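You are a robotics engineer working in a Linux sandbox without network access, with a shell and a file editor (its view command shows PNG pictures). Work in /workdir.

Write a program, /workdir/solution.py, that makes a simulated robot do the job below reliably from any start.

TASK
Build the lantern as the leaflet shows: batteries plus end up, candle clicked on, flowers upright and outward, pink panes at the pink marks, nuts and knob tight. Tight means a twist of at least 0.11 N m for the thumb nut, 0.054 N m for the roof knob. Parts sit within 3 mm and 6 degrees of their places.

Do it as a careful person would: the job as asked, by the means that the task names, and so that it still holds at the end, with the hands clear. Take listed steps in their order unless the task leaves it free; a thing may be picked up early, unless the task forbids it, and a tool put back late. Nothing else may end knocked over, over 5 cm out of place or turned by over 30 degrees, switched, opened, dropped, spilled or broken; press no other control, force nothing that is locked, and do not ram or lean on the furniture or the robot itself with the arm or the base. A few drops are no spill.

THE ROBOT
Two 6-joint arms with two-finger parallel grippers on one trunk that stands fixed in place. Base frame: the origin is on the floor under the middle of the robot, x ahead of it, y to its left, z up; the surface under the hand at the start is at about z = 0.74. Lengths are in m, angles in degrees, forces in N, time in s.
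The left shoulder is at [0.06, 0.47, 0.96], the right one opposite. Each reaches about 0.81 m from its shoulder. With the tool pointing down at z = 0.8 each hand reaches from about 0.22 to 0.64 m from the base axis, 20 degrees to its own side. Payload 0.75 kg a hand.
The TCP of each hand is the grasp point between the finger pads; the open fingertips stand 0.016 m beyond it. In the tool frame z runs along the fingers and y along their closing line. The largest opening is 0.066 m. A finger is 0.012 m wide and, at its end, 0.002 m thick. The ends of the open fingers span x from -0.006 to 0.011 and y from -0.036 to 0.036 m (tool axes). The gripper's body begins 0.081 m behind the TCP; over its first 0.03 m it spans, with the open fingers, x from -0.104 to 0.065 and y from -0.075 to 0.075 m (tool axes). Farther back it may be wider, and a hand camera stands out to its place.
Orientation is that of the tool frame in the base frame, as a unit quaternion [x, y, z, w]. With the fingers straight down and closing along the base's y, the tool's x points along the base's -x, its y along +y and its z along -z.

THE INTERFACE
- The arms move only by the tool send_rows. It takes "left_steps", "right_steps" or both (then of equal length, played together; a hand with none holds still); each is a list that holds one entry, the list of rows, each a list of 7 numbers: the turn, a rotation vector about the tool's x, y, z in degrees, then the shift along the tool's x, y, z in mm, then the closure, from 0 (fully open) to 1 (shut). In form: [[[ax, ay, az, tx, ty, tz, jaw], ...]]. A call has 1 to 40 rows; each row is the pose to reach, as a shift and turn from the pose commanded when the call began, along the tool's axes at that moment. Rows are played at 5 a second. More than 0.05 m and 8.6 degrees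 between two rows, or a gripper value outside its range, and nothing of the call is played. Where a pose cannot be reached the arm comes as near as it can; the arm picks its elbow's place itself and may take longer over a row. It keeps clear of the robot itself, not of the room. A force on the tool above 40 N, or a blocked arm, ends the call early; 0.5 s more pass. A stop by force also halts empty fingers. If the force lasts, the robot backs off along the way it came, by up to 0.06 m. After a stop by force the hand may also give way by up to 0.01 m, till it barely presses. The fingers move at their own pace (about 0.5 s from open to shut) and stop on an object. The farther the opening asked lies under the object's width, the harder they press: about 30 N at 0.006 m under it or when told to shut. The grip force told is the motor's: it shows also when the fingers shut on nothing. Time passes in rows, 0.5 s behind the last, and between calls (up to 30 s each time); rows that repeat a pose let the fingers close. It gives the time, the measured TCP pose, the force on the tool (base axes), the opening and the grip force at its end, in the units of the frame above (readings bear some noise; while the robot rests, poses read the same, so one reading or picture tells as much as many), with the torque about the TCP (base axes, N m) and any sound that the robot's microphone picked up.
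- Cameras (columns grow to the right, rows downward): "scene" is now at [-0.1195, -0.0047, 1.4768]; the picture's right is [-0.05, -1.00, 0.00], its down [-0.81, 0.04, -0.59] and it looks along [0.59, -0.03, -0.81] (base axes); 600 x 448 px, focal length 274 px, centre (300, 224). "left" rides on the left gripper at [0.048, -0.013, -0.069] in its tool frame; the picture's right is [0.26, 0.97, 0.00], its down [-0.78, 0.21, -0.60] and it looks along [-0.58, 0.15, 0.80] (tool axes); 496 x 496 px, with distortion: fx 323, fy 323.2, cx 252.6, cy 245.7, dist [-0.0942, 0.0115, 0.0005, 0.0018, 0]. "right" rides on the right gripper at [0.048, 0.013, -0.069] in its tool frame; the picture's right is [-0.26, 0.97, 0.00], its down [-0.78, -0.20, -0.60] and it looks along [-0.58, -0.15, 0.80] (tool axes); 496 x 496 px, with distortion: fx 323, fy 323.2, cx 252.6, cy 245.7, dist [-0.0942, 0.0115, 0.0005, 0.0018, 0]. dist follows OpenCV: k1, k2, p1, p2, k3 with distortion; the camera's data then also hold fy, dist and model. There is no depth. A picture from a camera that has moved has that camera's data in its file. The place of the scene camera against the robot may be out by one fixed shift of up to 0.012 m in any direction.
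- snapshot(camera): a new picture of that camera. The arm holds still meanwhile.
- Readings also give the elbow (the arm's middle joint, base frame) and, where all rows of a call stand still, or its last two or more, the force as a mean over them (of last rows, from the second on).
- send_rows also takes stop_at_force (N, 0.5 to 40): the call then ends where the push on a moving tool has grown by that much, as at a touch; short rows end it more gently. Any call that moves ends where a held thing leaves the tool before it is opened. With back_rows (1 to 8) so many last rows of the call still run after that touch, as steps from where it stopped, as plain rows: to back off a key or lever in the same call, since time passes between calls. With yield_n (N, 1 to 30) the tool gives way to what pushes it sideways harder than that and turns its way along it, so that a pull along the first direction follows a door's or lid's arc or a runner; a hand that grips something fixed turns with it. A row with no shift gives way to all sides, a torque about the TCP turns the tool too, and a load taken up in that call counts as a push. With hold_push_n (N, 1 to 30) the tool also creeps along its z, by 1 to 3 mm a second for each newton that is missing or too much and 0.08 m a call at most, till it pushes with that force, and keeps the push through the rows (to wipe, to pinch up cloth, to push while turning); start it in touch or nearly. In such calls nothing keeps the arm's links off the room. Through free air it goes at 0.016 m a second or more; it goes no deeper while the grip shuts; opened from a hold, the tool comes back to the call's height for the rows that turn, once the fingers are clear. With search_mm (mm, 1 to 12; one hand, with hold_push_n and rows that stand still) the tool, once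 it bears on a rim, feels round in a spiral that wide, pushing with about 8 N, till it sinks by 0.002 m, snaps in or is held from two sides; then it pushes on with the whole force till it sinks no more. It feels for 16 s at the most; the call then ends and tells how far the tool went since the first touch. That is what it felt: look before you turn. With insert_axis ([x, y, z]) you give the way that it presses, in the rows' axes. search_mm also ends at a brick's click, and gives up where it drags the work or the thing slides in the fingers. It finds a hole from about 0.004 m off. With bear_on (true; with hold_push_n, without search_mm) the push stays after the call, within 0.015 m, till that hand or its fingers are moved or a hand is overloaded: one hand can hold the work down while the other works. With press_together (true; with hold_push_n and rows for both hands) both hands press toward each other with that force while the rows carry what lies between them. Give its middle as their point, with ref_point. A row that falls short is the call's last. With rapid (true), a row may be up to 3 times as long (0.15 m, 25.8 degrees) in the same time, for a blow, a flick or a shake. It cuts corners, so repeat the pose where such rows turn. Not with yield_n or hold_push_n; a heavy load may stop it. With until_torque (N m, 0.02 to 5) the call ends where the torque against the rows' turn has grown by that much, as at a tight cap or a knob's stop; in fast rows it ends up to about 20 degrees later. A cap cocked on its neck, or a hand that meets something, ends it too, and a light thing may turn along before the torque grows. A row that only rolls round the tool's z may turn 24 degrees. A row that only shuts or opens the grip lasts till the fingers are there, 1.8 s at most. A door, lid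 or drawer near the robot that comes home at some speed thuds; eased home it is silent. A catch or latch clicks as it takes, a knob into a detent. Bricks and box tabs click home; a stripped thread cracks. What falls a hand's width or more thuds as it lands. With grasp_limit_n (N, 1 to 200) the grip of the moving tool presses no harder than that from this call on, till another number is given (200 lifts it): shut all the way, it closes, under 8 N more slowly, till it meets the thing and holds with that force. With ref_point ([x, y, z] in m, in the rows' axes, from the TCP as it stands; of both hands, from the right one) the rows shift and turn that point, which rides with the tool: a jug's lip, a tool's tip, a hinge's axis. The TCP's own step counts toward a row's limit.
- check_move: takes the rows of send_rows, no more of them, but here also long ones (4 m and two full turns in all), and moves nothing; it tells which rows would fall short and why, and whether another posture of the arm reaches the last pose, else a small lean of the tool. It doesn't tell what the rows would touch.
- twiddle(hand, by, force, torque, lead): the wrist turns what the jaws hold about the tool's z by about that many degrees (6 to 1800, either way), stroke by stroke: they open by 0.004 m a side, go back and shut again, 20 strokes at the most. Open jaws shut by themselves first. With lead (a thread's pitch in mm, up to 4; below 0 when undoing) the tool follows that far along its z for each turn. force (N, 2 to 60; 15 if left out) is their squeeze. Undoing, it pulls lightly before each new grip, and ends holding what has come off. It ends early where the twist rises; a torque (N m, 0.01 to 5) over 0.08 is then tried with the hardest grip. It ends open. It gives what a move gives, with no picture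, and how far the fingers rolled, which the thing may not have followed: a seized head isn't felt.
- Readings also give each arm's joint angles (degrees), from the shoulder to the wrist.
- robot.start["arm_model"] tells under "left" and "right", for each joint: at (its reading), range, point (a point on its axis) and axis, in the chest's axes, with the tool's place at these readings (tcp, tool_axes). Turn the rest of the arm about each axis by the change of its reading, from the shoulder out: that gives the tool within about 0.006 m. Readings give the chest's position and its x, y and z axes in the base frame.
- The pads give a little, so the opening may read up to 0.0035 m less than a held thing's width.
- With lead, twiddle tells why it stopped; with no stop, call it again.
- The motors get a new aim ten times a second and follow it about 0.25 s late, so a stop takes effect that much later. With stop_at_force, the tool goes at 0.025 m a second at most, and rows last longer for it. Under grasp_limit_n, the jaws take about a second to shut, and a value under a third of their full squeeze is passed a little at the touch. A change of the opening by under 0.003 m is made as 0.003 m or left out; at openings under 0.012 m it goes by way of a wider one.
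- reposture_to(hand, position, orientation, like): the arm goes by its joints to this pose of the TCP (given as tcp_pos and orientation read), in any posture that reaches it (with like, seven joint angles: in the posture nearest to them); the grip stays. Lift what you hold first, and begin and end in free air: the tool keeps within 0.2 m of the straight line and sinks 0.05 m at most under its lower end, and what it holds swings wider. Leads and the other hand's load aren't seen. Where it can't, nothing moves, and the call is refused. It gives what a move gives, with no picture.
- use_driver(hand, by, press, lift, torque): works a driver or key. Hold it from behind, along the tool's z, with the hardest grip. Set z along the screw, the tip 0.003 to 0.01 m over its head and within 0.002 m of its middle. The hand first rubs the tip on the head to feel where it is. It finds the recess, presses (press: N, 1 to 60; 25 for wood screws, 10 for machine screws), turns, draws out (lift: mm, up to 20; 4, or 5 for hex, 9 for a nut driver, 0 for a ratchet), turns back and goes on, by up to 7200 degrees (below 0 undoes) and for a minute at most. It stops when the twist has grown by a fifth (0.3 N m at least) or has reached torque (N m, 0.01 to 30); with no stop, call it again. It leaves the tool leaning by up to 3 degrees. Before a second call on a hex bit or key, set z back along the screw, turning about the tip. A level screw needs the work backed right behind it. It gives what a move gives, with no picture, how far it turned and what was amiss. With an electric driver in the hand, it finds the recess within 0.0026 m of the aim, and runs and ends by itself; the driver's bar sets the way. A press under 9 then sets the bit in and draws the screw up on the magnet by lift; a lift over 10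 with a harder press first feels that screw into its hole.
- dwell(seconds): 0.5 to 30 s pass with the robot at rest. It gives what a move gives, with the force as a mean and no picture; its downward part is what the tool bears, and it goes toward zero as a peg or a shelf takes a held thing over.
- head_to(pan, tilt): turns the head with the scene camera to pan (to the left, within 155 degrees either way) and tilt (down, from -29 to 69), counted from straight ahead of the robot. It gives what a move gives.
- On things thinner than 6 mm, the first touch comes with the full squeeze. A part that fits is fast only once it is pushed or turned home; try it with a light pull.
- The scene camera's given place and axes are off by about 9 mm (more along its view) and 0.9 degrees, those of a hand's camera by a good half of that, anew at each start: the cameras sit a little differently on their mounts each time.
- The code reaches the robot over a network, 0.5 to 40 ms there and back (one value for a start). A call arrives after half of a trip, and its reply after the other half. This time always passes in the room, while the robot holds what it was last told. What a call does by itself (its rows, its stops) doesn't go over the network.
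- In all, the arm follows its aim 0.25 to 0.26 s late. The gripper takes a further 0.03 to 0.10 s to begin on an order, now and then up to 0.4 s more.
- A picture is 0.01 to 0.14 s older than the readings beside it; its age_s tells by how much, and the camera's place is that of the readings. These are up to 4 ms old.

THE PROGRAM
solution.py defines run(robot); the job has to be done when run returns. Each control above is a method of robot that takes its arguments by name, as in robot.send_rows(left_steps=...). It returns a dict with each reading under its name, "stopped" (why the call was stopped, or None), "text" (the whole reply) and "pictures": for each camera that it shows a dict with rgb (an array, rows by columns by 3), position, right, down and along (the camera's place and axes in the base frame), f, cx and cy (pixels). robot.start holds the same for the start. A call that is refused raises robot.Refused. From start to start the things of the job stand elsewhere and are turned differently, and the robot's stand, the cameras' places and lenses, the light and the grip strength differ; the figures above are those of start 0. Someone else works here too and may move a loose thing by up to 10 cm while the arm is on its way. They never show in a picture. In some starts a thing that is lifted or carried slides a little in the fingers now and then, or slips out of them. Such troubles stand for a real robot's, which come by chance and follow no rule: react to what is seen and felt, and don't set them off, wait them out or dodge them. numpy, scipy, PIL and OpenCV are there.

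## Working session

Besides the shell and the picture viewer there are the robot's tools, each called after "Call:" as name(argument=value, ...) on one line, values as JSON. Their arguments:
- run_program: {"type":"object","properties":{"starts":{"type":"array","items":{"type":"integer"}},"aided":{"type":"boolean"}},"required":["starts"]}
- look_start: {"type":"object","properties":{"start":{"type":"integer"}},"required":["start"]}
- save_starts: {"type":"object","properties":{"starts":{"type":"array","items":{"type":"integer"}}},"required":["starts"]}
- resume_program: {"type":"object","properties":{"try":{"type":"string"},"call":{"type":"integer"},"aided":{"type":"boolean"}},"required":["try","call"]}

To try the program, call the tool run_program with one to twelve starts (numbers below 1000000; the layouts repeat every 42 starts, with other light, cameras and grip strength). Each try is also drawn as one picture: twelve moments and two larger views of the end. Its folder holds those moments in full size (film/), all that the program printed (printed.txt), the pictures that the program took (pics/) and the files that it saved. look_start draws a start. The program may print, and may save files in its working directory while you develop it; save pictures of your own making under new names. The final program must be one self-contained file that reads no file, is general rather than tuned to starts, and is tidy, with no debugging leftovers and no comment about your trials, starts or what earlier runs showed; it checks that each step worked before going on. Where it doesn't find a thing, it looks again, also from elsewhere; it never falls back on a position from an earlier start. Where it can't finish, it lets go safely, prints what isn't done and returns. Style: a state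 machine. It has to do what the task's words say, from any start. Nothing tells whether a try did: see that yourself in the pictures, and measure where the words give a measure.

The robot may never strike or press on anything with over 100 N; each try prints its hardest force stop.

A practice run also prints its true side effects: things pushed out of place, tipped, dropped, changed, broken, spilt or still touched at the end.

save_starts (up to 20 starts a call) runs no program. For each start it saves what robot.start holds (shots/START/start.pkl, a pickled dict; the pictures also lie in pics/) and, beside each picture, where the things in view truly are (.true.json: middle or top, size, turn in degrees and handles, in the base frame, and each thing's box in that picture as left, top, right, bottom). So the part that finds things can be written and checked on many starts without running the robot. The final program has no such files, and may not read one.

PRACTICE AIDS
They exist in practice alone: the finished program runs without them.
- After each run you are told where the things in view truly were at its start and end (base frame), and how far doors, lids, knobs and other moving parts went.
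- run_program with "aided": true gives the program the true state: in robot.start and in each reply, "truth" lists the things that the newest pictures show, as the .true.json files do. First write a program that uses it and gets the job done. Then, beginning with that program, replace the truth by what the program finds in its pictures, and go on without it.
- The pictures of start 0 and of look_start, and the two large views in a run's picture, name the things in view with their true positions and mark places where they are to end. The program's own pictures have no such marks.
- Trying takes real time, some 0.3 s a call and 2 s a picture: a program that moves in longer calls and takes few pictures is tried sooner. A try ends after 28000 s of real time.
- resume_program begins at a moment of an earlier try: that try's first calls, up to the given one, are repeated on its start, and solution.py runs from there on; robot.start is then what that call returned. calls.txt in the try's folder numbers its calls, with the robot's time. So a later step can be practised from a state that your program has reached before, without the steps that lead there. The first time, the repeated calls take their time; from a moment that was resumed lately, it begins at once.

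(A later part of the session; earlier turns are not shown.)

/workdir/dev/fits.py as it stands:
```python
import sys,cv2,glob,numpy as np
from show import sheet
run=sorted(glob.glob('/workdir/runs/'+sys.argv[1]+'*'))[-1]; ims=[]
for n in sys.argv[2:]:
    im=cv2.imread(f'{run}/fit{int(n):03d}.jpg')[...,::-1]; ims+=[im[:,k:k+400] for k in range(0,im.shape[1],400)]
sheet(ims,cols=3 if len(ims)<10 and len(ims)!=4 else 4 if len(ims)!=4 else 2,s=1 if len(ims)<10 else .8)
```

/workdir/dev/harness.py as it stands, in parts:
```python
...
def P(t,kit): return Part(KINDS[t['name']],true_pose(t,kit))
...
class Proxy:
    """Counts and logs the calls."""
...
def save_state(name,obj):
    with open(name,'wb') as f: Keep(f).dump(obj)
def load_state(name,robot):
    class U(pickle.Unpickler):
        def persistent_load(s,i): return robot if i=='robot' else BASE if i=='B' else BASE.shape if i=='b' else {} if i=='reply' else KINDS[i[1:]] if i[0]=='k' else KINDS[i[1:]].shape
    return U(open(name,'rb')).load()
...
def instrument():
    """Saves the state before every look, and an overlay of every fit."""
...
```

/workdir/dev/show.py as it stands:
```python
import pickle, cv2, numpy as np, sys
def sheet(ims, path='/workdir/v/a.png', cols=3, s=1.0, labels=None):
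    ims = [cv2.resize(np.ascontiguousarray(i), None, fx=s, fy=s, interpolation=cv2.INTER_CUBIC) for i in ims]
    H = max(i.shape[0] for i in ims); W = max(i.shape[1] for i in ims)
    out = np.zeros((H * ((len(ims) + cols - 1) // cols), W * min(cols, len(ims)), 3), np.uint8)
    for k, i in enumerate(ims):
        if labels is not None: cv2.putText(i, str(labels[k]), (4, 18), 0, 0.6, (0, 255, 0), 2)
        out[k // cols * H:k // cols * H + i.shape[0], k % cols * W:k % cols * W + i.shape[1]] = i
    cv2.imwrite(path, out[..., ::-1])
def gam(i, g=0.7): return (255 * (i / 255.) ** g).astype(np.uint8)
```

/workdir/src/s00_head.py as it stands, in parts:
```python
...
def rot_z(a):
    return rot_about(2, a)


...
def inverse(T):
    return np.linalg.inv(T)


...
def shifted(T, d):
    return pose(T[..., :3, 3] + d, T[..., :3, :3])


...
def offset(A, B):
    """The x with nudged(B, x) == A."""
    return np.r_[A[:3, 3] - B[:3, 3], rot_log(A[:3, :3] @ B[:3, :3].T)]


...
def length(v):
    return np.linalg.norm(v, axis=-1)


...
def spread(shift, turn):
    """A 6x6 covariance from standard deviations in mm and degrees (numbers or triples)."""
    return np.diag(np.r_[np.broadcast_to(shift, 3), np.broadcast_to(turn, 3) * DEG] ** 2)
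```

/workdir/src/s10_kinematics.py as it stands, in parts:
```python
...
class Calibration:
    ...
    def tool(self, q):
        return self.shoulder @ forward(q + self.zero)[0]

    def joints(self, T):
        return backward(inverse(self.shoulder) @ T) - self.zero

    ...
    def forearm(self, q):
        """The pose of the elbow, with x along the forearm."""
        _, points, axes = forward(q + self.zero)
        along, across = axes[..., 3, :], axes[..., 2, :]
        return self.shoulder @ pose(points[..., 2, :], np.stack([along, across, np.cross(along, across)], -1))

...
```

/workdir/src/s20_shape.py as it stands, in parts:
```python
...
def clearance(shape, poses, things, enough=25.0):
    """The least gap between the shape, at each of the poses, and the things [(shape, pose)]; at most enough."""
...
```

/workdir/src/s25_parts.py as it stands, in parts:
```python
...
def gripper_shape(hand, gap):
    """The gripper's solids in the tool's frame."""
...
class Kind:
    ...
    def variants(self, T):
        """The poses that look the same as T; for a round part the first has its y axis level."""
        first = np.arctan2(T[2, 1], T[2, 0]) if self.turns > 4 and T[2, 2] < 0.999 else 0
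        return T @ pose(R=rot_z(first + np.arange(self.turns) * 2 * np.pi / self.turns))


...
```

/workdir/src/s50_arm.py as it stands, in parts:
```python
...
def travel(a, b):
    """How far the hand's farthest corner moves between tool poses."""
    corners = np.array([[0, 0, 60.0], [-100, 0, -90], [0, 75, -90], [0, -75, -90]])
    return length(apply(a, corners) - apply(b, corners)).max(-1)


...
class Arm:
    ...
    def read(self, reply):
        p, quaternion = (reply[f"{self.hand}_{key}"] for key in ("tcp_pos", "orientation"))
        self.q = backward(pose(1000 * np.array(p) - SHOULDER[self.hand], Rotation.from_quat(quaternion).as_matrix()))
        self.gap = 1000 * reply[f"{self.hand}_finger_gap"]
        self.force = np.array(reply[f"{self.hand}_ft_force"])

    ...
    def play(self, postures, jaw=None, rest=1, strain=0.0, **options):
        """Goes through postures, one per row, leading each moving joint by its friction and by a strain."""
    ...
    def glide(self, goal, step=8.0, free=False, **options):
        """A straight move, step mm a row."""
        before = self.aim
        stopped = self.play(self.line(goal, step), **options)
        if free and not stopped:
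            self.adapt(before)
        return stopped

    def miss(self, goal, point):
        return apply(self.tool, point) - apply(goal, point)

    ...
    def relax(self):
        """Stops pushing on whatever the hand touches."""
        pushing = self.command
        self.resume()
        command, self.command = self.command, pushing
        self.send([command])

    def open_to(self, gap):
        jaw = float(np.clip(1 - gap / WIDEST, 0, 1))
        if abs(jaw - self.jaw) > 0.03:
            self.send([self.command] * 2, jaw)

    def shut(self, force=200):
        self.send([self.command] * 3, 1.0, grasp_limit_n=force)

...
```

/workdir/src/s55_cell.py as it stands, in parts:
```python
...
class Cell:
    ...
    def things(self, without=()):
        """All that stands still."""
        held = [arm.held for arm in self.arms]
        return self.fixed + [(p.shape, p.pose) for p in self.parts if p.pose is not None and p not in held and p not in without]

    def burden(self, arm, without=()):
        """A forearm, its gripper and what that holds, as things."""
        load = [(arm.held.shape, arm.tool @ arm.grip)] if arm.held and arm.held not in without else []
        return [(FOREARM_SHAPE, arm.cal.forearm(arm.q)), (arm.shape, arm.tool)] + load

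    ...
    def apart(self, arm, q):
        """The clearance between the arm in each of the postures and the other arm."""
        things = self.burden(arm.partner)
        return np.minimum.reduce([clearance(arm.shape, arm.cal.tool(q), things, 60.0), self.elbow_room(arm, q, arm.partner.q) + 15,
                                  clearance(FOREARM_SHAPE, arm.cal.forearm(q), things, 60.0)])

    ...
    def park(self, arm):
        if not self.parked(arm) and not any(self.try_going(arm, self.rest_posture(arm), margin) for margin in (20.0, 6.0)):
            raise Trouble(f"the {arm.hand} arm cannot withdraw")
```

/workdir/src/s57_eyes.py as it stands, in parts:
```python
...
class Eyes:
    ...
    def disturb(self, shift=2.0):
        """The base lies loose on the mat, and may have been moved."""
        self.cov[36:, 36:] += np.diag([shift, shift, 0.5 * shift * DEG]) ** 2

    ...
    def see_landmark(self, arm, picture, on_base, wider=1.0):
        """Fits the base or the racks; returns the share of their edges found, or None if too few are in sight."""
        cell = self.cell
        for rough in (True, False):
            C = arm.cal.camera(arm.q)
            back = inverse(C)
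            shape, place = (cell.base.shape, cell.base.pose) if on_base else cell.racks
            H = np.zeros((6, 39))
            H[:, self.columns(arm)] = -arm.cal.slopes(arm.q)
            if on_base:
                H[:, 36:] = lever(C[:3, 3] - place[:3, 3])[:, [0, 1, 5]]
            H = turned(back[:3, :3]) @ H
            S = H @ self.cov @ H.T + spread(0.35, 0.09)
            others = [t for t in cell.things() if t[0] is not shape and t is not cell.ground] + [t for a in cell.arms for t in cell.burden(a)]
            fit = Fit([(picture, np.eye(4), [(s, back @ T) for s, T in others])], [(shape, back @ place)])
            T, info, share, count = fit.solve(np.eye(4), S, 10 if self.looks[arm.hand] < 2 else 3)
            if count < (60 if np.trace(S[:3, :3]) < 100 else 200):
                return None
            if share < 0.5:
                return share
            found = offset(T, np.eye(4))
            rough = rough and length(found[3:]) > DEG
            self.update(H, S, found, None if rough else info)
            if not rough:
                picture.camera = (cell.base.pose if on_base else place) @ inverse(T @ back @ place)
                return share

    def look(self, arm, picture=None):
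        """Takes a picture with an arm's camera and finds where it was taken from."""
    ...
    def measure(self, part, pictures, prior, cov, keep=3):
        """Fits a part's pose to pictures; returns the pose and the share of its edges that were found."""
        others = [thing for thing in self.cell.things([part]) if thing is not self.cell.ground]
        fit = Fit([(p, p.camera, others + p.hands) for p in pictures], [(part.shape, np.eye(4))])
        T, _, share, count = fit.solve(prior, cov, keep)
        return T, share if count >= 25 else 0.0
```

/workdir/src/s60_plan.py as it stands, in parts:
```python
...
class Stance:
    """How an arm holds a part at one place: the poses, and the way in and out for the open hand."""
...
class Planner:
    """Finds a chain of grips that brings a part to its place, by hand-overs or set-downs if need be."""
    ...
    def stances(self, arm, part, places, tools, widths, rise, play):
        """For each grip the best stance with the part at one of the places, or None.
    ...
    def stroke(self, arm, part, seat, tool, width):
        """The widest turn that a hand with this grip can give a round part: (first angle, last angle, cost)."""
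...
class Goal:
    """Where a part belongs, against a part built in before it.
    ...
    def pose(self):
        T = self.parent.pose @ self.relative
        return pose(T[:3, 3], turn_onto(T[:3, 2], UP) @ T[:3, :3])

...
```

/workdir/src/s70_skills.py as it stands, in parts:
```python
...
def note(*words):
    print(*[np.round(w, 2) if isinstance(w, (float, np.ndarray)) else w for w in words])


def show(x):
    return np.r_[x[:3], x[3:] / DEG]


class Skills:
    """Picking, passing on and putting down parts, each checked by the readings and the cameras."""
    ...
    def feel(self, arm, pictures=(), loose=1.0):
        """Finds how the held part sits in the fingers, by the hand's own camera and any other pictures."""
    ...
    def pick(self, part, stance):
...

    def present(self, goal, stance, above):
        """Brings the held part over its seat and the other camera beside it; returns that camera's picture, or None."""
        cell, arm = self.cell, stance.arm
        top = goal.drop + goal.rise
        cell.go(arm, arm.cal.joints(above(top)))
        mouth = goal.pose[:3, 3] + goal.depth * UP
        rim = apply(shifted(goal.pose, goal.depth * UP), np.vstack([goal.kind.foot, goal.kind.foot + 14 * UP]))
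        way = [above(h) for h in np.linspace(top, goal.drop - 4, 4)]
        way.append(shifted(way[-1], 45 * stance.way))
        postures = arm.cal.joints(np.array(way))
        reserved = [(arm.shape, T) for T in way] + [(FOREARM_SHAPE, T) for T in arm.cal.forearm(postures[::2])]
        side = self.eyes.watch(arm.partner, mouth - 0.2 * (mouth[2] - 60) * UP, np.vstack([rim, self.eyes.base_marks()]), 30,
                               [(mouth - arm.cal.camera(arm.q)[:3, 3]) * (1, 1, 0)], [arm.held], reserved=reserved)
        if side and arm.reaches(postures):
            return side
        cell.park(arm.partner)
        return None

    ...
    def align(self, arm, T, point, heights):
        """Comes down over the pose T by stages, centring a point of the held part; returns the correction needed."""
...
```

View /workdir/runs/023_start4/film.png

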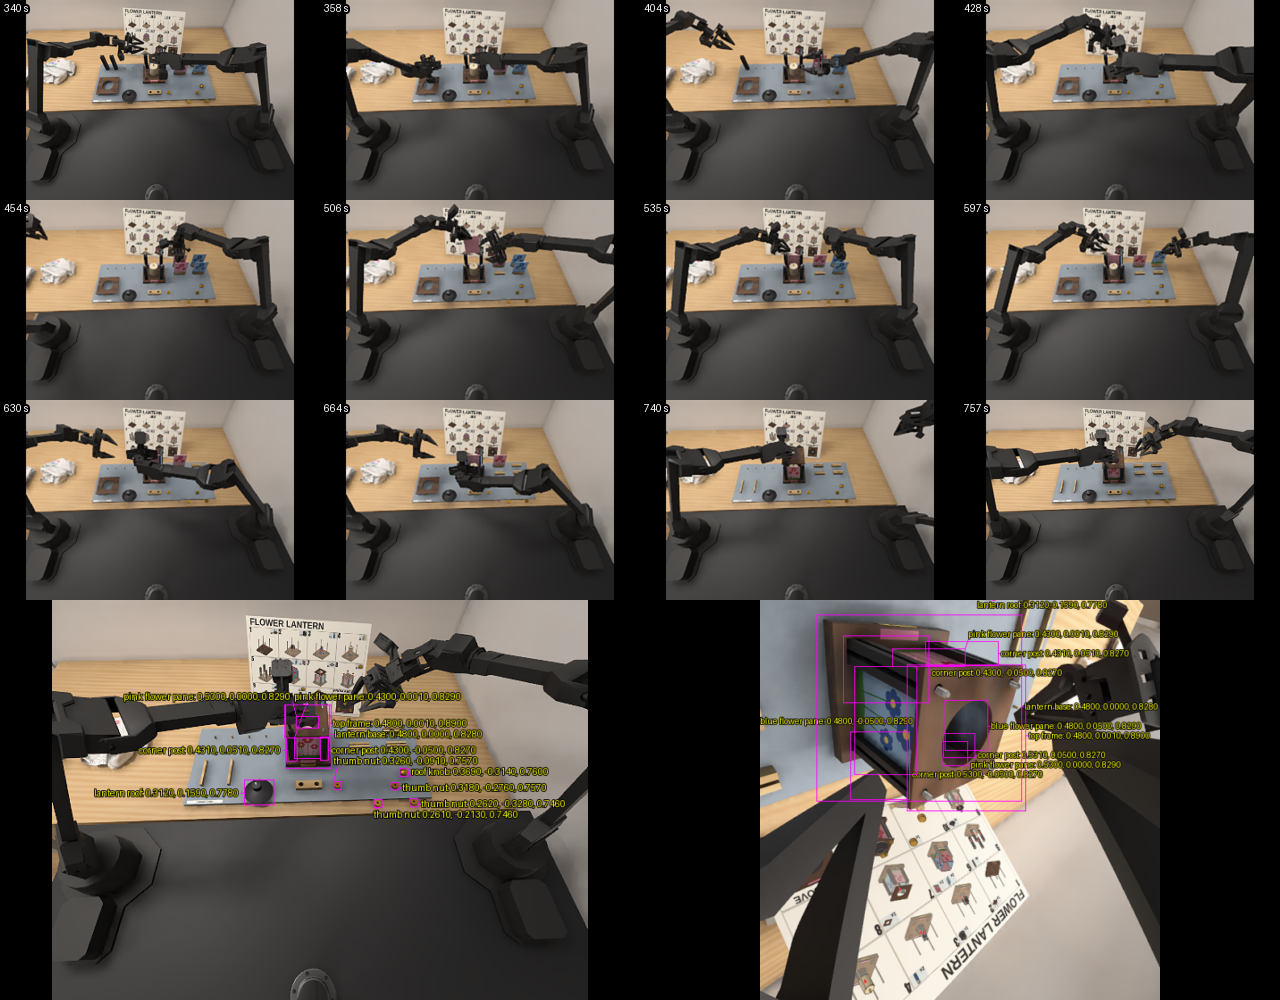

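```bash
cd /workdir; python - <<'EOF'
p='src/s57_eyes.py'; s=open(p).read()
s=s.replace('''            shape, place = (cell.base.shape, cell.base.pose) if on_base else cell.racks
''','''            group = [(p.shape, p.pose) for p in cell.parts if p.built and p.kind in (BASE, FRAME)] if on_base else [cell.racks]
            place = group[0][1]
''')
s=s.replace('''            others = [t for t in cell.things() if t[0] is not shape and t is not cell.ground] + [t for a in cell.arms for t in cell.burden(a)]
            fit = Fit([(picture, np.eye(4), [(s, back @ T) for s, T in others])], [(shape, back @ place)])
''','''            others = [t for t in cell.things() if t is not cell.ground and all(t[1] is not T for _, T in group)]
            others += [t for a in cell.arms for t in cell.burden(a)]
            fit = Fit([(picture, np.eye(4), [(s, back @ T) for s, T in others])], [(s, back @ T) for s, T in group])
''')
open(p,'w').write(s)
EOF
cat > solution.py <<'EOF'
import sys; sys.path.insert(0, '/workdir/dev')
from harness import *
def run(robot):
    robot=Proxy(robot,435); instrument()
    cell,eyes,J,kit=load_state(f'/workdir/runs/023_start4/ck435.pkl',robot)
    pl=Planner(cell); sk=Skills(cell,eyes,pl)
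    cell.parts+=[P(t,kit) for t in robot.start['truth'] if t['name']=='thumb nut' and all(length(P(t,kit).middle-p.middle)>8 for p in cell.parts)]
    print([t for t in robot.start['truth'] if 'knob' in t['name'] or 'base' in t['name']])
    part=max([p for p in cell.parts if p.kind is NUT],key=lambda p:p.pose[1,3])
    goal=Goal(NUT,cell.base,pose((-50,-50,POCKET+126)),11.1,9.5)
    try:
        for a in cell.arms: cell.park(a)
        arm=cell.arms[1]
        for g in range(14): print(g,np.arccos(-NUT.tools[g][2,2])/DEG,np.array(pl.stroke(arm,part,goal.pose,NUT.tools[g],22.6))/[DEG,DEG,1])
        g=[g for g in range(14) if abs(np.arccos(-NUT.tools[g][2,2])/DEG-30)<1]
        st=min([s for s in pl.stances(arm,part,NUT.variants(part.pose),NUT.tools[g],NUT.widths[g],30,14) if s],key=lambda s:s.cost)
        sk.pick(part,st)
        held=inverse(arm.grip); a0,a1,_=pl.stroke(arm,part,goal.pose,held,22.6); print('stroke',a0/DEG,a1/DEG)
        def at(a,h,tool): return shifted(goal.pose@pose(R=rot_z(a)),h*UP)@tool
        stance=Stance(arm,None,None,22.6,31,UP,0)
        side=sk.present(goal,stance,lambda h:at(a0,h,inverse(arm.grip)))
        sk.feel(arm,[side]); mouth=at(a0,goal.depth,np.eye(4))
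        aside=sk.align(arm,mouth,np.zeros(3),[4])
        arm.glide(shifted(mouth,aside-4*UP)@inverse(arm.grip),1.5)
        note('miss',(arm.tool@arm.grip)[:3,3]-mouth[:3,3],arm.force)
        sk.feel(arm,[eyes.look(arm.partner)]); note('nut',show(offset(arm.tool@arm.grip,at(a0,0,np.eye(4)))))
        h=(arm.tool@arm.grip)[2,3]-goal.pose[2,3]
        save_state(f'ck{robot.n}.pkl',(cell,eyes,kit,part,goal,a0,a1,aside))
        for a in np.array_split(np.arange(a0,a1,-7.5*DEG),4):
            arm.play(arm.cal.joints(np.array([shifted(at(b,h-3,inverse(arm.grip)),aside*.5) for b in a])))
            note('turn',a[-1]/DEG,show(offset(arm.tool@arm.grip,at(a[-1],0,np.eye(4)))),arm.force,robot.log[-1][2]['right_wrist_torque'])
        sk.feel(arm,[eyes.look(arm.partner)]); note('nut',show(offset(arm.tool@arm.grip,at(a1,0,np.eye(4)))))
        arm.relax(); part.pose=arm.tool@arm.grip; arm.held=None; arm.open_to(33)
        pics=[eyes.look(a) for a in cell.arms]
        part.pose,s=eyes.measure(part,pics,part.pose,spread(1.5,2)); note('free',s,show(offset(part.pose,goal.pose@pose(R=rot_z(a1)))),show(offset(cell.base.pose,np.eye(4))))
        save_state(f'ck{robot.n}.pkl',(cell,eyes,kit,part,goal,a0,a1,aside))
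    finally: pickle.dump(robot.log,open('log.pkl','wb'))
EOF
```

```text
(no output)
```

Call:
resume_program(try="023_start4", call=435, aided=true)

```text
start 4: the program ran to its end; ended at 814 s after 38 calls; force stops 0; side effects: none; picture: runs/024_start4/film.png
truly, at the start (base frame, m): battery holder middle [0.405, -0.15, 0.774], turned -90.0 degrees; battery middle [0.605, -0.13, 0.765], turned 124.0 degrees; battery middle [0.415, -0.339, 0.776], turned -174.0 degrees; corner post middle [0.545, 0.15, 0.811], turned -90.0 degrees; corner post middle [0.545, 0.21, 0.811], turned -90.0 degrees; corner post middle [0.545, 0.27, 0.811], turned -90.0 degrees; corner post middle [0.545, 0.33, 0.811], turned -90.0 degrees; pink flower pane middle [0.553, -0.18, 0.807], turned -90.0 degrees; blue flower pane middle [0.553, -0.31, 0.807], turned -90.0 degrees; pink flower pane middle [0.483, -0.18, 0.807], turned -90.0 degrees; blue flower pane middle [0.483, -0.31, 0.807], turned -90.0 degrees; top frame middle [0.39, 0.3, 0.768], turned -90.0 degrees; lantern roof middle [0.312, 0.159, 0.778], turned -95.0 degrees; candle middle [0.405, -0.245, 0.793], turned 90.0 degrees; thumb nut middle [0.326, -0.091, 0.757], turned -140.0 degrees; thumb nut middle [0.261, -0.213, 0.746], turned 106.0 degrees
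truly, at the end (base frame, m): corner post middle [0.529, 0.046, 0.827], turned -81.0 degrees; corner post middle [0.544, -0.053, 0.827], turned 98.0 degrees; corner post middle [0.43, 0.031, 0.827], turned -83.0 degrees; corner post middle [0.445, -0.068, 0.827], turned -81.0 degrees; pink flower pane middle [0.437, -0.019, 0.829], turned -81.0 degrees; blue flower pane middle [0.48, 0.038, 0.829], turned -171.0 degrees; pink flower pane middle [0.537, -0.003, 0.829], turned 98.0 degrees; blue flower pane middle [0.495, -0.061, 0.829], turned 9.0 degrees; top frame middle [0.487, -0.011, 0.89], turned 9.0 degrees; lantern roof middle [0.312, 0.159, 0.778], turned -95.0 degrees; candle middle [0.486, -0.01, 0.819], turned 174.0 degrees; thumb nut middle [0.428, -0.047, 0.899], turned -173.0 degrees; thumb nut middle [0.261, -0.213, 0.746], turned 106.0 degrees; thumb nut middle [0.318, -0.276, 0.757], turned -95.0 degrees; thumb nut middle [0.262, -0.328, 0.746], turned 171.0 degrees; roof knob middle [0.369, -0.314, 0.76], turned 110.0 degrees
[]
0 0.0 [180.   0.   1.]
1 0.0 [255.  75.   1.]
2 10.000000000000012 [502.5 322.5   1. ]
3 10.000000000000012 [397.5 307.5   2. ]
4 19.999999999999993 [502.5 322.5   1. ]
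5 19.999999999999993 [397.5  315.     2.18]
6 29.99999999999999 [502.5 322.5   1. ]
7 29.99999999999999 [142.5   60.     2.18]
8 40.00000000000001 [495.   322.5    1.04]
9 40.00000000000001 [405.   322.5    2.18]
10 50.0 [397.5 322.5   2.4]
11 50.0 [397.5 322.5   2.4]
12 59.99999999999999 [135.   60.    2.4]
13 59.99999999999999 [135.   60.    2.4]
  before grasp 0.74 [ 0.56 -0.24 -0.66  0.24  0.14 -0.  ]
  approach miss [-0.58  0.67 -0.06]
  gap 21.3 of 22.6
  in hand 0.71 [-1.32 -0.56  0.92  0.64 -0.38 -0.36] [{False: 0.75, True: None}] [ 1.24  0.03 -0.56]
stroke 494.99999999999994 315.0
  in hand 0.0 [-0. -0. -0. -0. -0. -0.] [{False: 0.68, True: 0.75}, {False: 0.79, True: 0.7}] [ 0.95  0.36 -0.44]
  hover miss [ 0.67 -0.3   2.28] [0.34 0.41 0.  ]
miss [ 2.05  0.44 -0.16] [2.9 0.9 5.2]
  in hand 0.0 [-0. -0. -0. -0. -0. -0.] [{False: 0.74, True: 0.68}, {False: 0.79, True: 0.67}] [ 0.87  0.35 -0.39]
nut [ 2.18  0.54 11.03  0.33 -0.17  0.1 ]
turn 457.5 [-0.58  1.43  9.71 -0.1   0.02  0.57] [ 9.3  6.7 -0.9] [-0.04, 0.16, 0.02]
turn 412.5 [ 0.68  0.83  9.27  0.17 -0.17  0.18] [ 5.9  5.9 -1.8] [0.1, -0.02, 0.01]
turn 367.5 [ 7.67 -9.36  8.59 -1.59 -0.05  1.58] [ -5.7 -14.1   1. ] [0.57, 0.16, 0.95]
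turn 322.5 [-0.77  0.37  9.84  0.12  0.16  0.59] [ -6.4 -10.9  -3.3] [0.08, -0.14, 0.13]
  in hand 0.56 [ 0.97  0.54 -1.65  0.2   1.2  -0.23] [{False: None, True: 0.1}, {False: 0.82, True: 0.14}] [ 0.89  0.34 -0.38]
nut [-1.98  1.89 10.78  0.71  1.25  8.21]
free 0.19 [-2.02  2.62  9.97  0.54  0.85  8.09] [ 0.9   0.33  0.    0.    0.   -0.38]
```

```bash
cd /workdir/dev; python fits.py 024 1 2 3 4; python - <<'EOF'
import pickle
for n,name,r,k in pickle.load(open('/workdir/runs/024_start4/log.pkl','rb'))[-14:]: print(n,r['right_finger_gap'],r['right_joint angles'])
EOF
```

```text
450 0.0213 [39.8, 52.2, 0.0, 35.3, 23.7, 97.8, -90.0]
451 0.0213 [39.8, 52.4, 0.0, 35.2, 23.8, 98.0, -89.9]
453 0.0213 [39.8, 52.6, 0.0, 34.9, 23.8, 98.1, -89.9]
454 0.0213 [39.8, 52.6, 0.0, 34.9, 23.8, 98.1, -89.9]
458 0.0213 [39.8, 52.1, 0.0, 37.7, 23.7, 95.9, -90.8]
459 0.0213 [40.0, 52.4, 0.0, 36.7, 23.7, 96.9, -90.6]
460 0.0213 [39.8, 52.7, 0.0, 35.9, 23.8, 97.2, -90.8]
461 0.0213 [39.7, 52.8, 0.0, 37.1, 23.9, 95.9, -91.5]
464 0.0213 [41.4, 35.1, 0.0, 69.8, 22.8, 64.5, -64.1]
465 0.0213 [48.9, 26.8, 0.0, 84.4, -0.6, 41.9, -3.9]
466 0.0213 [56.4, 31.9, 0.0, 75.8, -31.5, 57.0, 61.4]
467 0.0213 [60.2, 50.7, 0.0, 41.4, -34.4, 92.8, 99.9]
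470 0.0213 [60.2, 50.7, 0.0, 41.2, -34.4, 93.0, 99.9]
471 0.0333 [60.2, 50.8, 0.0, 41.1, -34.4, 93.0, 99.9]
```

View /workdir/v/a.png

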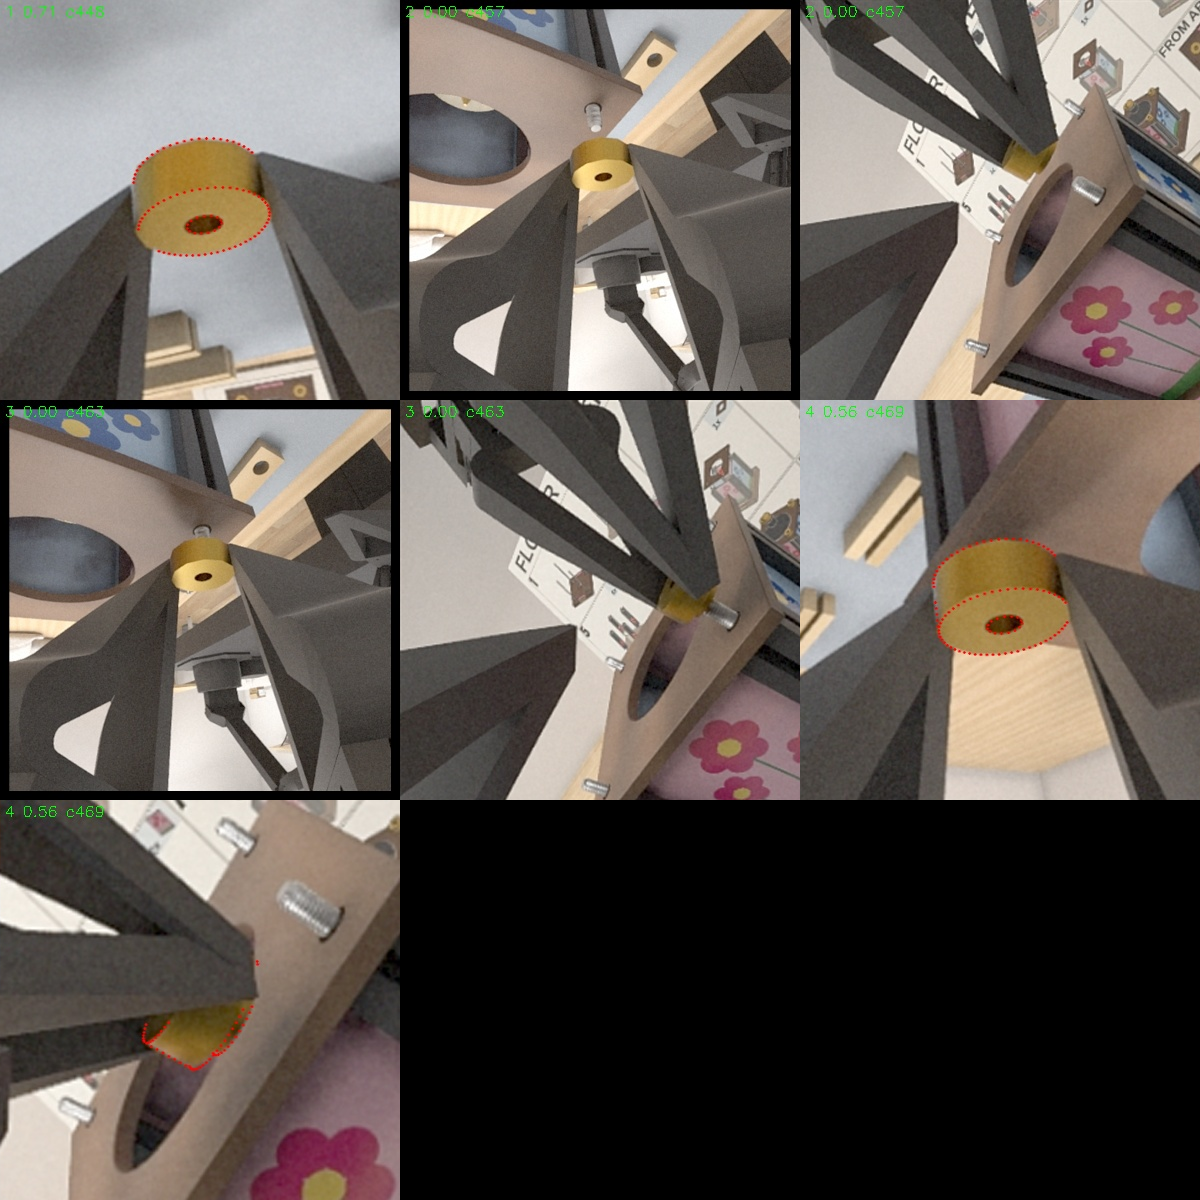

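```bash
cd /workdir/dev; ls ../runs/024_start4/film ../runs/024_start4/ck*; cat > t.py <<'EOF'
from harness import *
cell,eyes,kit,part,goal,a0,a1,aside=load_state('/workdir/runs/024_start4/ck463.pkl',None)
arm=cell.arms[1]
for a in np.arange(a0,a1,-15*DEG):
    q=arm.cal.joints(shifted(goal.pose@pose(R=rot_z(a)),8*UP)@inverse(arm.grip))
    print(round(a/DEG),q/DEG,cell.apart(arm,q[None]),clearance(arm.shape,arm.cal.tool(q),cell.things(),50))
for n,name,r,k in pickle.load(open('/workdir/runs/024_start4/log.pkl','rb'))[-7:-2]: print(n,r['t'],r['left_ft_force'],r['left_tcp_pos'],r['right_ft_force'])
EOF
python t.py
```

```text
../runs/024_start4/ck463.pkl
../runs/024_start4/ck473.pkl

../runs/024_start4/film:
00_444s.png
01_469s.png
02_498s.png
03_525s.png
04_557s.png
05_588s.png
06_653s.png
07_689s.png
08_727s.png
09_769s.png
10_811s.png
11_814s.png
495 [ 39.82  52.41  38.33  23.8   95.34 -91.53] [33.46] [6]
480 [ 39.82  43.69  54.71  24.29  81.29 -82.19] [27.53] [7]
465 [ 40.58  37.41  66.12  23.86  69.18 -70.71] [24.3] [6]
450 [ 42.14  32.61  74.59  21.46  58.36 -56.63] [25.21] [6]
435 [ 44.47  29.19  80.5   15.76  49.32 -38.79] [20.42] [6]
420 [ 47.38  27.19  83.9    5.62  43.22 -16.17] [10.58] [7]
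405 [50.6  26.72 84.73 -7.9  41.59  9.99] [4.73] [6]
390 [ 53.75  27.79  82.97 -20.56  44.96  35.25] [7.55] [6]
375 [ 56.48  30.35  78.66 -29.04  52.26  56.09] [-8.24] [6]
360 [ 58.53  34.29  71.85 -33.38  62.01  72.39] [-7.2] [7]
345 [ 59.79  39.61  62.41 -34.93  73.27  85.37] [1.92] [6]
330 [ 60.26  46.56  49.64 -34.92  85.86  96.03] [6.38] [6]
461 803.1 [-2.1, 5.4, 1.3] [0.3497, -0.0593, 0.9118] [2.9, 0.9, 5.2]
464 805.5 [-0.5, 5.5, 2.1] [0.3497, -0.0595, 0.9118] [9.3, 6.7, -0.9]
465 807.5 [-0.9, 5.3, 2.3] [0.3498, -0.0596, 0.9117] [5.9, 5.9, -1.8]
466 809.4 [-2.7, 9.4, 1.5] [0.3564, -0.0545, 0.911] [-5.7, -14.1, 1.0]
467 811.3 [-1.2, 3.2, -0.4] [0.3487, -0.0598, 0.9096] [-6.4, -10.9, -3.3]
```

```bash
cd /workdir; python - <<'EOF'
p='src/s70_skills.py'; s=open(p).read()
s=s.replace("def present(self, goal, stance, above):","def present(self, goal, stance, above, swing=()):")
s=s.replace('''        postures = arm.cal.joints(np.array(way))
        reserved = [(arm.shape, T) for T in way] + [(FOREARM_SHAPE, T) for T in arm.cal.forearm(postures[::2])]''','''        way += list(swing)
        postures = arm.cal.joints(np.array(way))
        reserved = [(gripper_shape(arm.hand, stance.opening), T) for T in way] + [(FOREARM_SHAPE, T) for T in arm.cal.forearm(postures[::2])]''')
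open(p,'w').write(s)
p='solution.py'; s=open(p).read()
s=s.replace("    pl=Planner(cell)","    cell.base.kind=BASE; pl=Planner(cell)")
s=s.replace("        for g in range(14): print(g,np.arccos(-NUT.tools[g][2,2])/DEG,np.array(pl.stroke(arm,part,goal.pose,NUT.tools[g],22.6))/[DEG,DEG,1])\n","")
s=s.replace("print('stroke',a0/DEG,a1/DEG)","a0-=20*DEG; a1+=20*DEG; print('stroke',a0/DEG,a1/DEG)")
s=s.replace("lambda h:at(a0,h,inverse(arm.grip)))","lambda h:at(a0,h,inverse(arm.grip)),[at(a,8,held) for a in np.linspace(a0,a1,9)])")
s=s.replace("""        save_state(f'ck{robot.n}.pkl',(cell,eyes,kit,part,goal,a0,a1,aside))
    finally""","""        save_state(f'ck{robot.n}.pkl',(cell,eyes,kit,part,goal,a0,a1,aside))
        def path(a,b,h): return arm.cal.joints(np.array([shifted(pose(R=rot_z(0))@pose((part.pose[0,3],part.pose[1,3],h),goal.pose[:3,:3]@rot_z(c))@NUT.tools[st_g],np.zeros(3)) for c in np.linspace(a,b,int(abs(a-b)/(7.5*DEG))+1)]))
        st_g=np.argmin([travel(t,inverse(st.part_pose)@st.tool) for t in NUT.tools])
        for k in range(8):
            h=part.pose[2,3]
            arm.play(path(a1,a0,h))
            T=pose(part.pose[:3,3],goal.pose[:3,:3]@rot_z(a0))@NUT.tools[st_g]
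            m0=arm.miss(T,PAD); arm.shut(15); gap=arm.gap
            arm.play(path(a0,a1,h-1))
            T=pose(part.pose[:3,3],goal.pose[:3,:3]@rot_z(a1))@NUT.tools[st_g]
            m1=arm.miss(T,PAD); tq=robot.log[-1][2]['right_wrist_torque']; e6=(arm.q-arm.aim)/DEG
            arm.open_to(33); eyes.disturb(2)
            part.built=True; pics=[eyes.look(a) for a in cell.arms]
            part.pose,s=eyes.measure(part,pics,part.pose,spread(1,2)); note(k,m0,gap,m1,tq,e6[5],'| nut',s,show(offset(part.pose,goal.pose))[:3],show(offset(cell.base.pose,np.eye(4)))[[0,1,5]])
        save_state(f'ck{robot.n}.pkl',(cell,eyes,kit,part,goal,a0,a1,st_g))
    finally""")
open(p,'w').write(s)
EOF
```

```text
(no output)
```

Call:
resume_program(try="023_start4", call=435, aided=true)

```text
start 4: the program ran to its end; ended at 908 s after 84 calls; force stops 0; side effects: none; picture: runs/025_start4/film.png
truly, at the start (base frame, m): battery holder middle [0.405, -0.15, 0.774], turned -90.0 degrees; battery middle [0.605, -0.13, 0.765], turned 124.0 degrees; battery middle [0.415, -0.339, 0.776], turned -174.0 degrees; corner post middle [0.545, 0.15, 0.811], turned -90.0 degrees; corner post middle [0.545, 0.21, 0.811], turned -90.0 degrees; corner post middle [0.545, 0.27, 0.811], turned -90.0 degrees; corner post middle [0.545, 0.33, 0.811], turned -90.0 degrees; pink flower pane middle [0.553, -0.18, 0.807], turned -90.0 degrees; blue flower pane middle [0.553, -0.31, 0.807], turned -90.0 degrees; pink flower pane middle [0.483, -0.18, 0.807], turned -90.0 degrees; blue flower pane middle [0.483, -0.31, 0.807], turned -90.0 degrees; top frame middle [0.39, 0.3, 0.768], turned -90.0 degrees; lantern roof middle [0.312, 0.159, 0.778], turned -95.0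 degrees; candle middle [0.405, -0.245, 0.793], turned 90.0 degrees; thumb nut middle [0.326, -0.091, 0.757], turned -140.0 degrees; thumb nut middle [0.261, -0.213, 0.746], turned 106.0 degrees
truly, at the end (base frame, m): corner post middle [0.529, 0.049, 0.827], turned -90.0 degrees; corner post middle [0.429, 0.049, 0.827], turned -92.0 degrees; corner post middle [0.429, -0.052, 0.827], turned -89.0 degrees; pink flower pane middle [0.428, -0.001, 0.829], turned -90.0 degrees; blue flower pane middle [0.48, 0.048, 0.829], turned 180.0 degrees; pink flower pane middle [0.529, -0.001, 0.829], turned 90.0 degrees; top frame middle [0.478, -0.001, 0.89], turned 0.0 degrees; lantern roof middle [0.312, 0.159, 0.778], turned -95.0 degrees; thumb nut middle [0.429, -0.051, 0.902], turned 178.0 degrees; thumb nut middle [0.261, -0.213, 0.746], turned 106.0 degrees; thumb nut middle [0.318, -0.276, 0.757], turned -95.0 degrees; thumb nut middle [0.262, -0.328, 0.746], turned 171.0 degrees; roof knob middle [0.369, -0.314, 0.76], turned 110.0 degrees; lantern base middle [0.479, -0.001, 0.828], turned -90.0 degrees; lantern work board middle [0.435, 0.0, 0.754], turned -90.0 degrees; lantern leaflet middle [0.769, -0.006, 0.873], turned -98.0 degrees
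[{'name': 'roof knob', 'centre': [0.369, -0.314, 0.76], 'size': [0.026, 0.026, 0.018], 'yaw': 110.0, 'tilt': 0, 'foot_top_z': [0.751, 0.769]}, {'name': 'lantern base', 'centre': [0.48, 0.0, 0.828], 'size': [0.15, 0.15, 0.153], 'yaw': -90.0, 'tilt': 0, 'foot_top_z': [0.751, 0.904]}]
  before grasp 0.76 [ 0.74  0.08 -0.47  0.3   0.04 -0.  ]
  approach miss [-0.95  0.53 -0.18]
  gap 21.3 of 22.6
  in hand 0.71 [-1.33 -0.34  0.91 -0.15 -0.24  0.1 ] [{False: 0.74, True: 0.58}] [ 0.52 -0.07 -0.57]
stroke 482.5 342.49999999999994
  in hand 0.64 [ 1.67  0.31 -0.17  0.08  0.01 -0.12] [{False: 0.75, True: 0.71}, {False: 0.83, True: 0.68}] [ 0.63 -0.05 -0.53]
  hover miss [-0.06 -0.28 -1.65] [1.06 0.33 0.  ]
miss [ 0.89  0.67 -0.5 ] [1.4 1.8 9.3]
  in hand 0.62 [ 0.12  0.05  0.08  0.11  0.11 -0.07] [{False: 0.76, True: 0.68}, {False: 0.82, True: 0.67}] [ 0.69 -0.05 -0.51]
nut [ 0.85  0.58 10.45  0.2   0.13 -0.17]
turn 452.5 [-0.47  0.2   5.9   0.04  0.19  0.02] [ 9.4  7.9 -1.8] [-0.09, 0.23, 0.03]
turn 415.0 [-0.13  0.28  6.15  0.08  0.27 -0.38] [ 4.5  5.5 -1.9] [0.03, 0.27, -0.02]
turn 377.5 [ 0.08  0.51  6.13  0.29  0.27 -0.21] [-3.1 -4.8 -3.2] [0.29, -0.04, 0.08]
turn 347.5 [ 0.2   0.42  5.79  0.4   0.21 -0.03] [-4.  -8.9 -2.1] [0.24, 0.02, 0.11]
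  in hand 0.64 [-0.11 -0.32  0.29  0.59 -0.47 -0.31] [{False: None, True: 0.63}, {False: 0.83, True: 0.68}] [ 0.74 -0.   -0.51]
nut [ 0.34 -0.15  5.56 -0.37 -0.08  4.96]
free 0.61 [ 0.07 -0.1   5.75 -0.49  0.36  4.85] [ 0.74 -0.01  0.    0.    0.   -0.52]
0 [-0.02 -0.43  1.07] 22.2 [-0.84  0.34 -0.56] [0.2, 0.03, 0.09] -0.02 | nut 0.64 [-0.3  -0.01  5.51] [ 0.54 -0.06 -0.33]
1 [-0.16 -0.36  0.99] 21.8 [-1.1   0.12 -0.55] [0.28, -0.03, 0.07] 0.07 | nut 0.65 [-0.02 -0.26  4.93] [ 0.26 -0.38 -0.21]
2 [-0.66 -0.11  1.02] 22.1 [-0.88  0.02 -0.2 ] [0.11, -0.09, 0.17] 0.02 | nut 0.66 [-0.05 -0.22  4.64] [-0.15 -1.18 -0.35]
3 [-0.29 -0.54  0.83] 22.2 [-0.95  0.89 -0.99] [0.23, -0.01, 0.09] -0.02 | nut 0.67 [ 0.42 -0.23  4.12] [-0.43 -1.2  -0.3 ]
4 [ 0.56 -0.94  1.7 ] 21.8 [-1.13  0.91  0.8 ] [0.24, -0.01, 0.11] 0.26 | nut 0.65 [ 0.44 -0.34  3.68] [-0.16 -1.1  -0.23]
5 [ 0.16 -0.66  0.39] 22.0 [-1.46  0.92 -0.96] [0.23, -0.01, 0.08] 0.04 | nut 0.64 [ 0.37 -0.27  3.39] [-0.1  -0.86 -0.2 ]
6 [-0.27 -0.82  0.78] 22.2 [-1.42  0.44 -0.48] [0.19, -0.01, 0.1] -0.23 | nut 0.65 [-0.29  0.02  3.22] [-0.12 -1.15 -0.09]
7 [ 0.85 -0.2   0.85] 21.8 [-1.   -0.14 -1.86] [0.16, -0.15, 0.14] 0.02 | nut 0.63 [-0.06 -0.11  2.84] [-0.86 -1.55  0.05]
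```

```bash
cd /workdir; ls runs/025_start4/ck*; cat > solution.py <<'EOF'
import sys; sys.path.insert(0, '/workdir/dev')
from harness import *
def run(robot):
    robot=Proxy(robot,519); instrument()
    cell,eyes,kit,part,goal,a0,a1,st_g=load_state(f'/workdir/runs/025_start4/ck519.pkl',robot)
    arm=cell.arms[1]; R0=goal.pose[:3,:3].copy()
    def tool(c,h): return pose((part.pose[0,3],part.pose[1,3],h),R0@rot_z(c))@NUT.tools[st_g]
    def path(a,b,h): return arm.cal.joints(np.array([tool(c,h) for c in np.linspace(a,b,int(abs(a-b)/(7.5*DEG))+1)]))
    try:
        for k in range(10):
            h=part.pose[2,3]+1
            if k==5: save_state(f'ck{robot.n}.pkl',(cell,eyes,kit,part,goal,a0,a1,st_g))
            arm.play(path(a1,a0,h)); arm.shut(15); gap=arm.gap; out=[]
            cuts=np.linspace(a0,a1,2 if k<5 else 8)
            for a,b in zip(cuts,cuts[1:]):
                arm.play(path(a,b,h)); r=robot.log[-1][2]
                out.append(f"{np.array(r['right_wrist_torque'])@arm.tool[:3,2]:.2f}/{(arm.q-arm.aim)[5]/DEG:.1f}")
                if k>=5:
                    eyes.disturb(4); y0=show(offset(cell.base.pose,np.eye(4)))[5]; eyes.look(arm.partner); y=show(offset(cell.base.pose,np.eye(4)))[5]; out.append(f'y{y:.1f}')
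                    if y<-6: break
            arm.open_to(33); eyes.disturb(2)
            pics=[eyes.look(a) for a in cell.arms]
            part.pose,s=eyes.measure(part,pics,part.pose,spread(1,2)); note(k,gap,*out,'| nut',s,show(offset(part.pose,goal.pose))[:3],show(offset(cell.base.pose,np.eye(4)))[[0,1,5]])
            if k>=5 and y<-6: break
        save_state(f'ck{robot.n}.pkl',(cell,eyes,kit,part,goal,a0,a1,st_g))
    finally: pickle.dump(robot.log,open('log.pkl','wb'))
EOF
```

```text
runs/025_start4/ck461.pkl
runs/025_start4/ck471.pkl
runs/025_start4/ck519.pkl
```

Call:
resume_program(try="025_start4", call=519, aided=true)

```text
start 4: the program ran to its end; ended at 1078 s after 125 calls; force stops 0; side effects: none; picture: runs/026_start4/film.png
truly, at the start (base frame, m): battery holder middle [0.405, -0.15, 0.774], turned -90.0 degrees; battery middle [0.605, -0.13, 0.765], turned 124.0 degrees; battery middle [0.415, -0.339, 0.776], turned -174.0 degrees; corner post middle [0.545, 0.15, 0.811], turned -90.0 degrees; corner post middle [0.545, 0.21, 0.811], turned -90.0 degrees; corner post middle [0.545, 0.27, 0.811], turned -90.0 degrees; corner post middle [0.545, 0.33, 0.811], turned -90.0 degrees; pink flower pane middle [0.553, -0.18, 0.807], turned -90.0 degrees; blue flower pane middle [0.553, -0.31, 0.807], turned -90.0 degrees; pink flower pane middle [0.483, -0.18, 0.807], turned -90.0 degrees; blue flower pane middle [0.483, -0.31, 0.807], turned -90.0 degrees; top frame middle [0.39, 0.3, 0.768], turned -90.0 degrees; lantern roof middle [0.312, 0.159, 0.778], turned -95.0 degrees; candle middle [0.405, -0.245, 0.793], turned 90.0 degrees; thumb nut middle [0.326, -0.091, 0.757], turned -140.0 degrees; thumb nut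 middle [0.261, -0.213, 0.746], turned 106.0 degrees
truly, at the end (base frame, m): corner post middle [0.53, 0.05, 0.827], turned -90.0 degrees; corner post middle [0.43, 0.049, 0.827], turned -92.0 degrees; corner post middle [0.43, -0.051, 0.827], turned -89.0 degrees; pink flower pane middle [0.429, -0.001, 0.829], turned -89.0 degrees; blue flower pane middle [0.48, 0.049, 0.829], turned -180.0 degrees; pink flower pane middle [0.53, 0.0, 0.829], turned 90.0 degrees; top frame middle [0.48, 0.0, 0.89], turned 0.0 degrees; lantern roof middle [0.312, 0.159, 0.778], turned -95.0 degrees; thumb nut middle [0.43, -0.051, 0.899], turned -55.0 degrees; thumb nut middle [0.261, -0.213, 0.746], turned 106.0 degrees; thumb nut middle [0.318, -0.276, 0.757], turned -95.0 degrees; thumb nut middle [0.262, -0.328, 0.746], turned 171.0 degrees; roof knob middle [0.369, -0.314, 0.76], turned 110.0 degrees; lantern base middle [0.48, -0.001, 0.828], turned -90.0 degrees; lantern work board middle [0.435, 0.0, 0.754], turned -90.0 degrees; lantern leaflet middle [0.769, -0.006, 0.873], turned -98.0 degrees
0 22.1 0.02/0.2 | nut 0.63 [-0.18 -0.14  2.44] [-0.66 -0.98  0.07]
1 22.2 0.00/-0.3 | nut 0.61 [ 0.07 -0.22  1.98] [-0.73 -0.65  0.18]
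2 21.8 0.03/0.1 | nut 0.62 [-0.01 -0.31  1.61] [-1.12 -1.11  0.22]
3 22.2 -0.01/-0.5 | nut 0.63 [-0.33 -0.09  1.21] [-1.12 -1.53  0.35]
4 22.0 0.03/0.2 | nut 0.57 [-0.37 -0.19  0.84] [-0.94 -1.66  0.33]
5 21.8 0.08/0.0 y0.1 0.10/0.2 y0.1 0.03/-0.2 y0.1 0.05/-0.4 y0.1 0.09/-0.6 y0.1 -0.02/-0.2 y0.2 -0.06/-0.3 y0.1 | nut 0.59 [-0.21 -0.24  0.4 ] [-1.03 -1.75  0.28]
6 22.2 0.04/0.4 y0.1 0.07/0.0 y0.1 0.04/-0.4 y0.1 0.06/-0.1 y0.1 -0.01/-0.3 y0.1 -0.05/-0.7 y0.2 -0.15/-0.8 y0.1 | nut 0.59 [ 0.04 -0.18 -0.01] [-0.99 -1.68  0.28]
7 22.2 -0.05/-0.8 y0.1 -0.03/-0.7 y0.1 0.05/0.0 y0.1 -0.05/-1.1 y0.1 -0.03/-0.9 y0.1 -0.06/-0.8 y0.2 -0.16/-1.2 y0.1 | nut 0.59 [ 0.18 -0.23 -0.06] [-1.   -1.63  0.27]
8 22.2 -0.09/-0.7 y0.2 -0.04/-0.3 y0.2 0.05/-0.6 y0.2 -0.04/-0.4 y0.2 0.01/-0.7 y0.2 -0.09/-0.6 y0.3 -0.14/-0.9 y0.1 | nut 0.6 [-0.15 -0.36 -0.19] [-0.28 -1.46  0.27]
9 22.2 -0.09/-1.1 y0.2 -0.02/-0.8 y0.2 0.07/-0.1 y0.2 -0.03/-0.7 y0.2 0.02/-0.3 y0.2 -0.05/-0.3 y0.3 -0.18/-0.9 y0.2 | nut 0.62 [-0.03 -0.29 -0.2 ] [ 0.63 -0.79  0.32]
```

```bash
cd /workdir; ls runs/026_start4/ck*; cat > solution.py <<'EOF'
import sys; sys.path.insert(0, '/workdir/dev')
from harness import *
def run(robot):
    robot=Proxy(robot,644); instrument()
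    cell,eyes,kit,part,goal,a0,a1,st_g=load_state(f'/workdir/runs/026_start4/ck644.pkl',robot)
    arm=cell.arms[1]; R0=goal.pose[:3,:3].copy()
    def tool(c,h): return pose((part.pose[0,3],part.pose[1,3],h),R0@rot_z(c))@NUT.tools[st_g]
    def path(a,b,h): return arm.cal.joints(np.array([tool(c,h) for c in np.linspace(a,b,int(abs(a-b)/(7.5*DEG))+1)]))
    def yaw(): return [t['yaw'] for t in robot.truth if t['name']=='thumb nut' and t['centre'][2]>.85]
    try:
        for force in (0,10,0,15,22,0,200,200,200):
            h=part.pose[2,3]+1
            arm.play(path(a1,a0,h))
            if force: arm.shut(force)
            gap=arm.gap; tq=[]; e6=[]; ys=[]
            cuts=np.linspace(a0,a1,7)
            for a,b in zip(cuts,cuts[1:]):
                arm.play(path(a,b,h)); r=robot.log[-1][2]
                tq.append(np.array(r['right_wrist_torque'])@arm.tool[:3,2]); e6.append((arm.q-arm.aim)[5]/DEG)
                if force>15:
                    eyes.disturb(4); eyes.look(arm.partner); y=show(offset(cell.base.pose,np.eye(4)))[5]; ys.append(y)
                    if y<-6: break
            arm.open_to(33); eyes.disturb(2)
            pics=[eyes.look(a) for a in cell.arms]
            part.pose,s=eyes.measure(part,pics,part.pose,spread(1,2)); note(force,r['right_grasp_force'],gap,np.array(tq),np.mean(tq),np.mean(e6),np.array(ys),'| nut',yaw(),show(offset(part.pose,goal.pose))[2],show(offset(cell.base.pose,np.eye(4)))[[0,1,5]])
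            if ys and y<-6: break
        save_state(f'ck{robot.n}.pkl',(cell,eyes,kit,part,goal,a0,a1,st_g))
    finally: pickle.dump(robot.log,open('log.pkl','wb'))
EOF
```

```text
runs/026_start4/ck549.pkl
runs/026_start4/ck644.pkl
```

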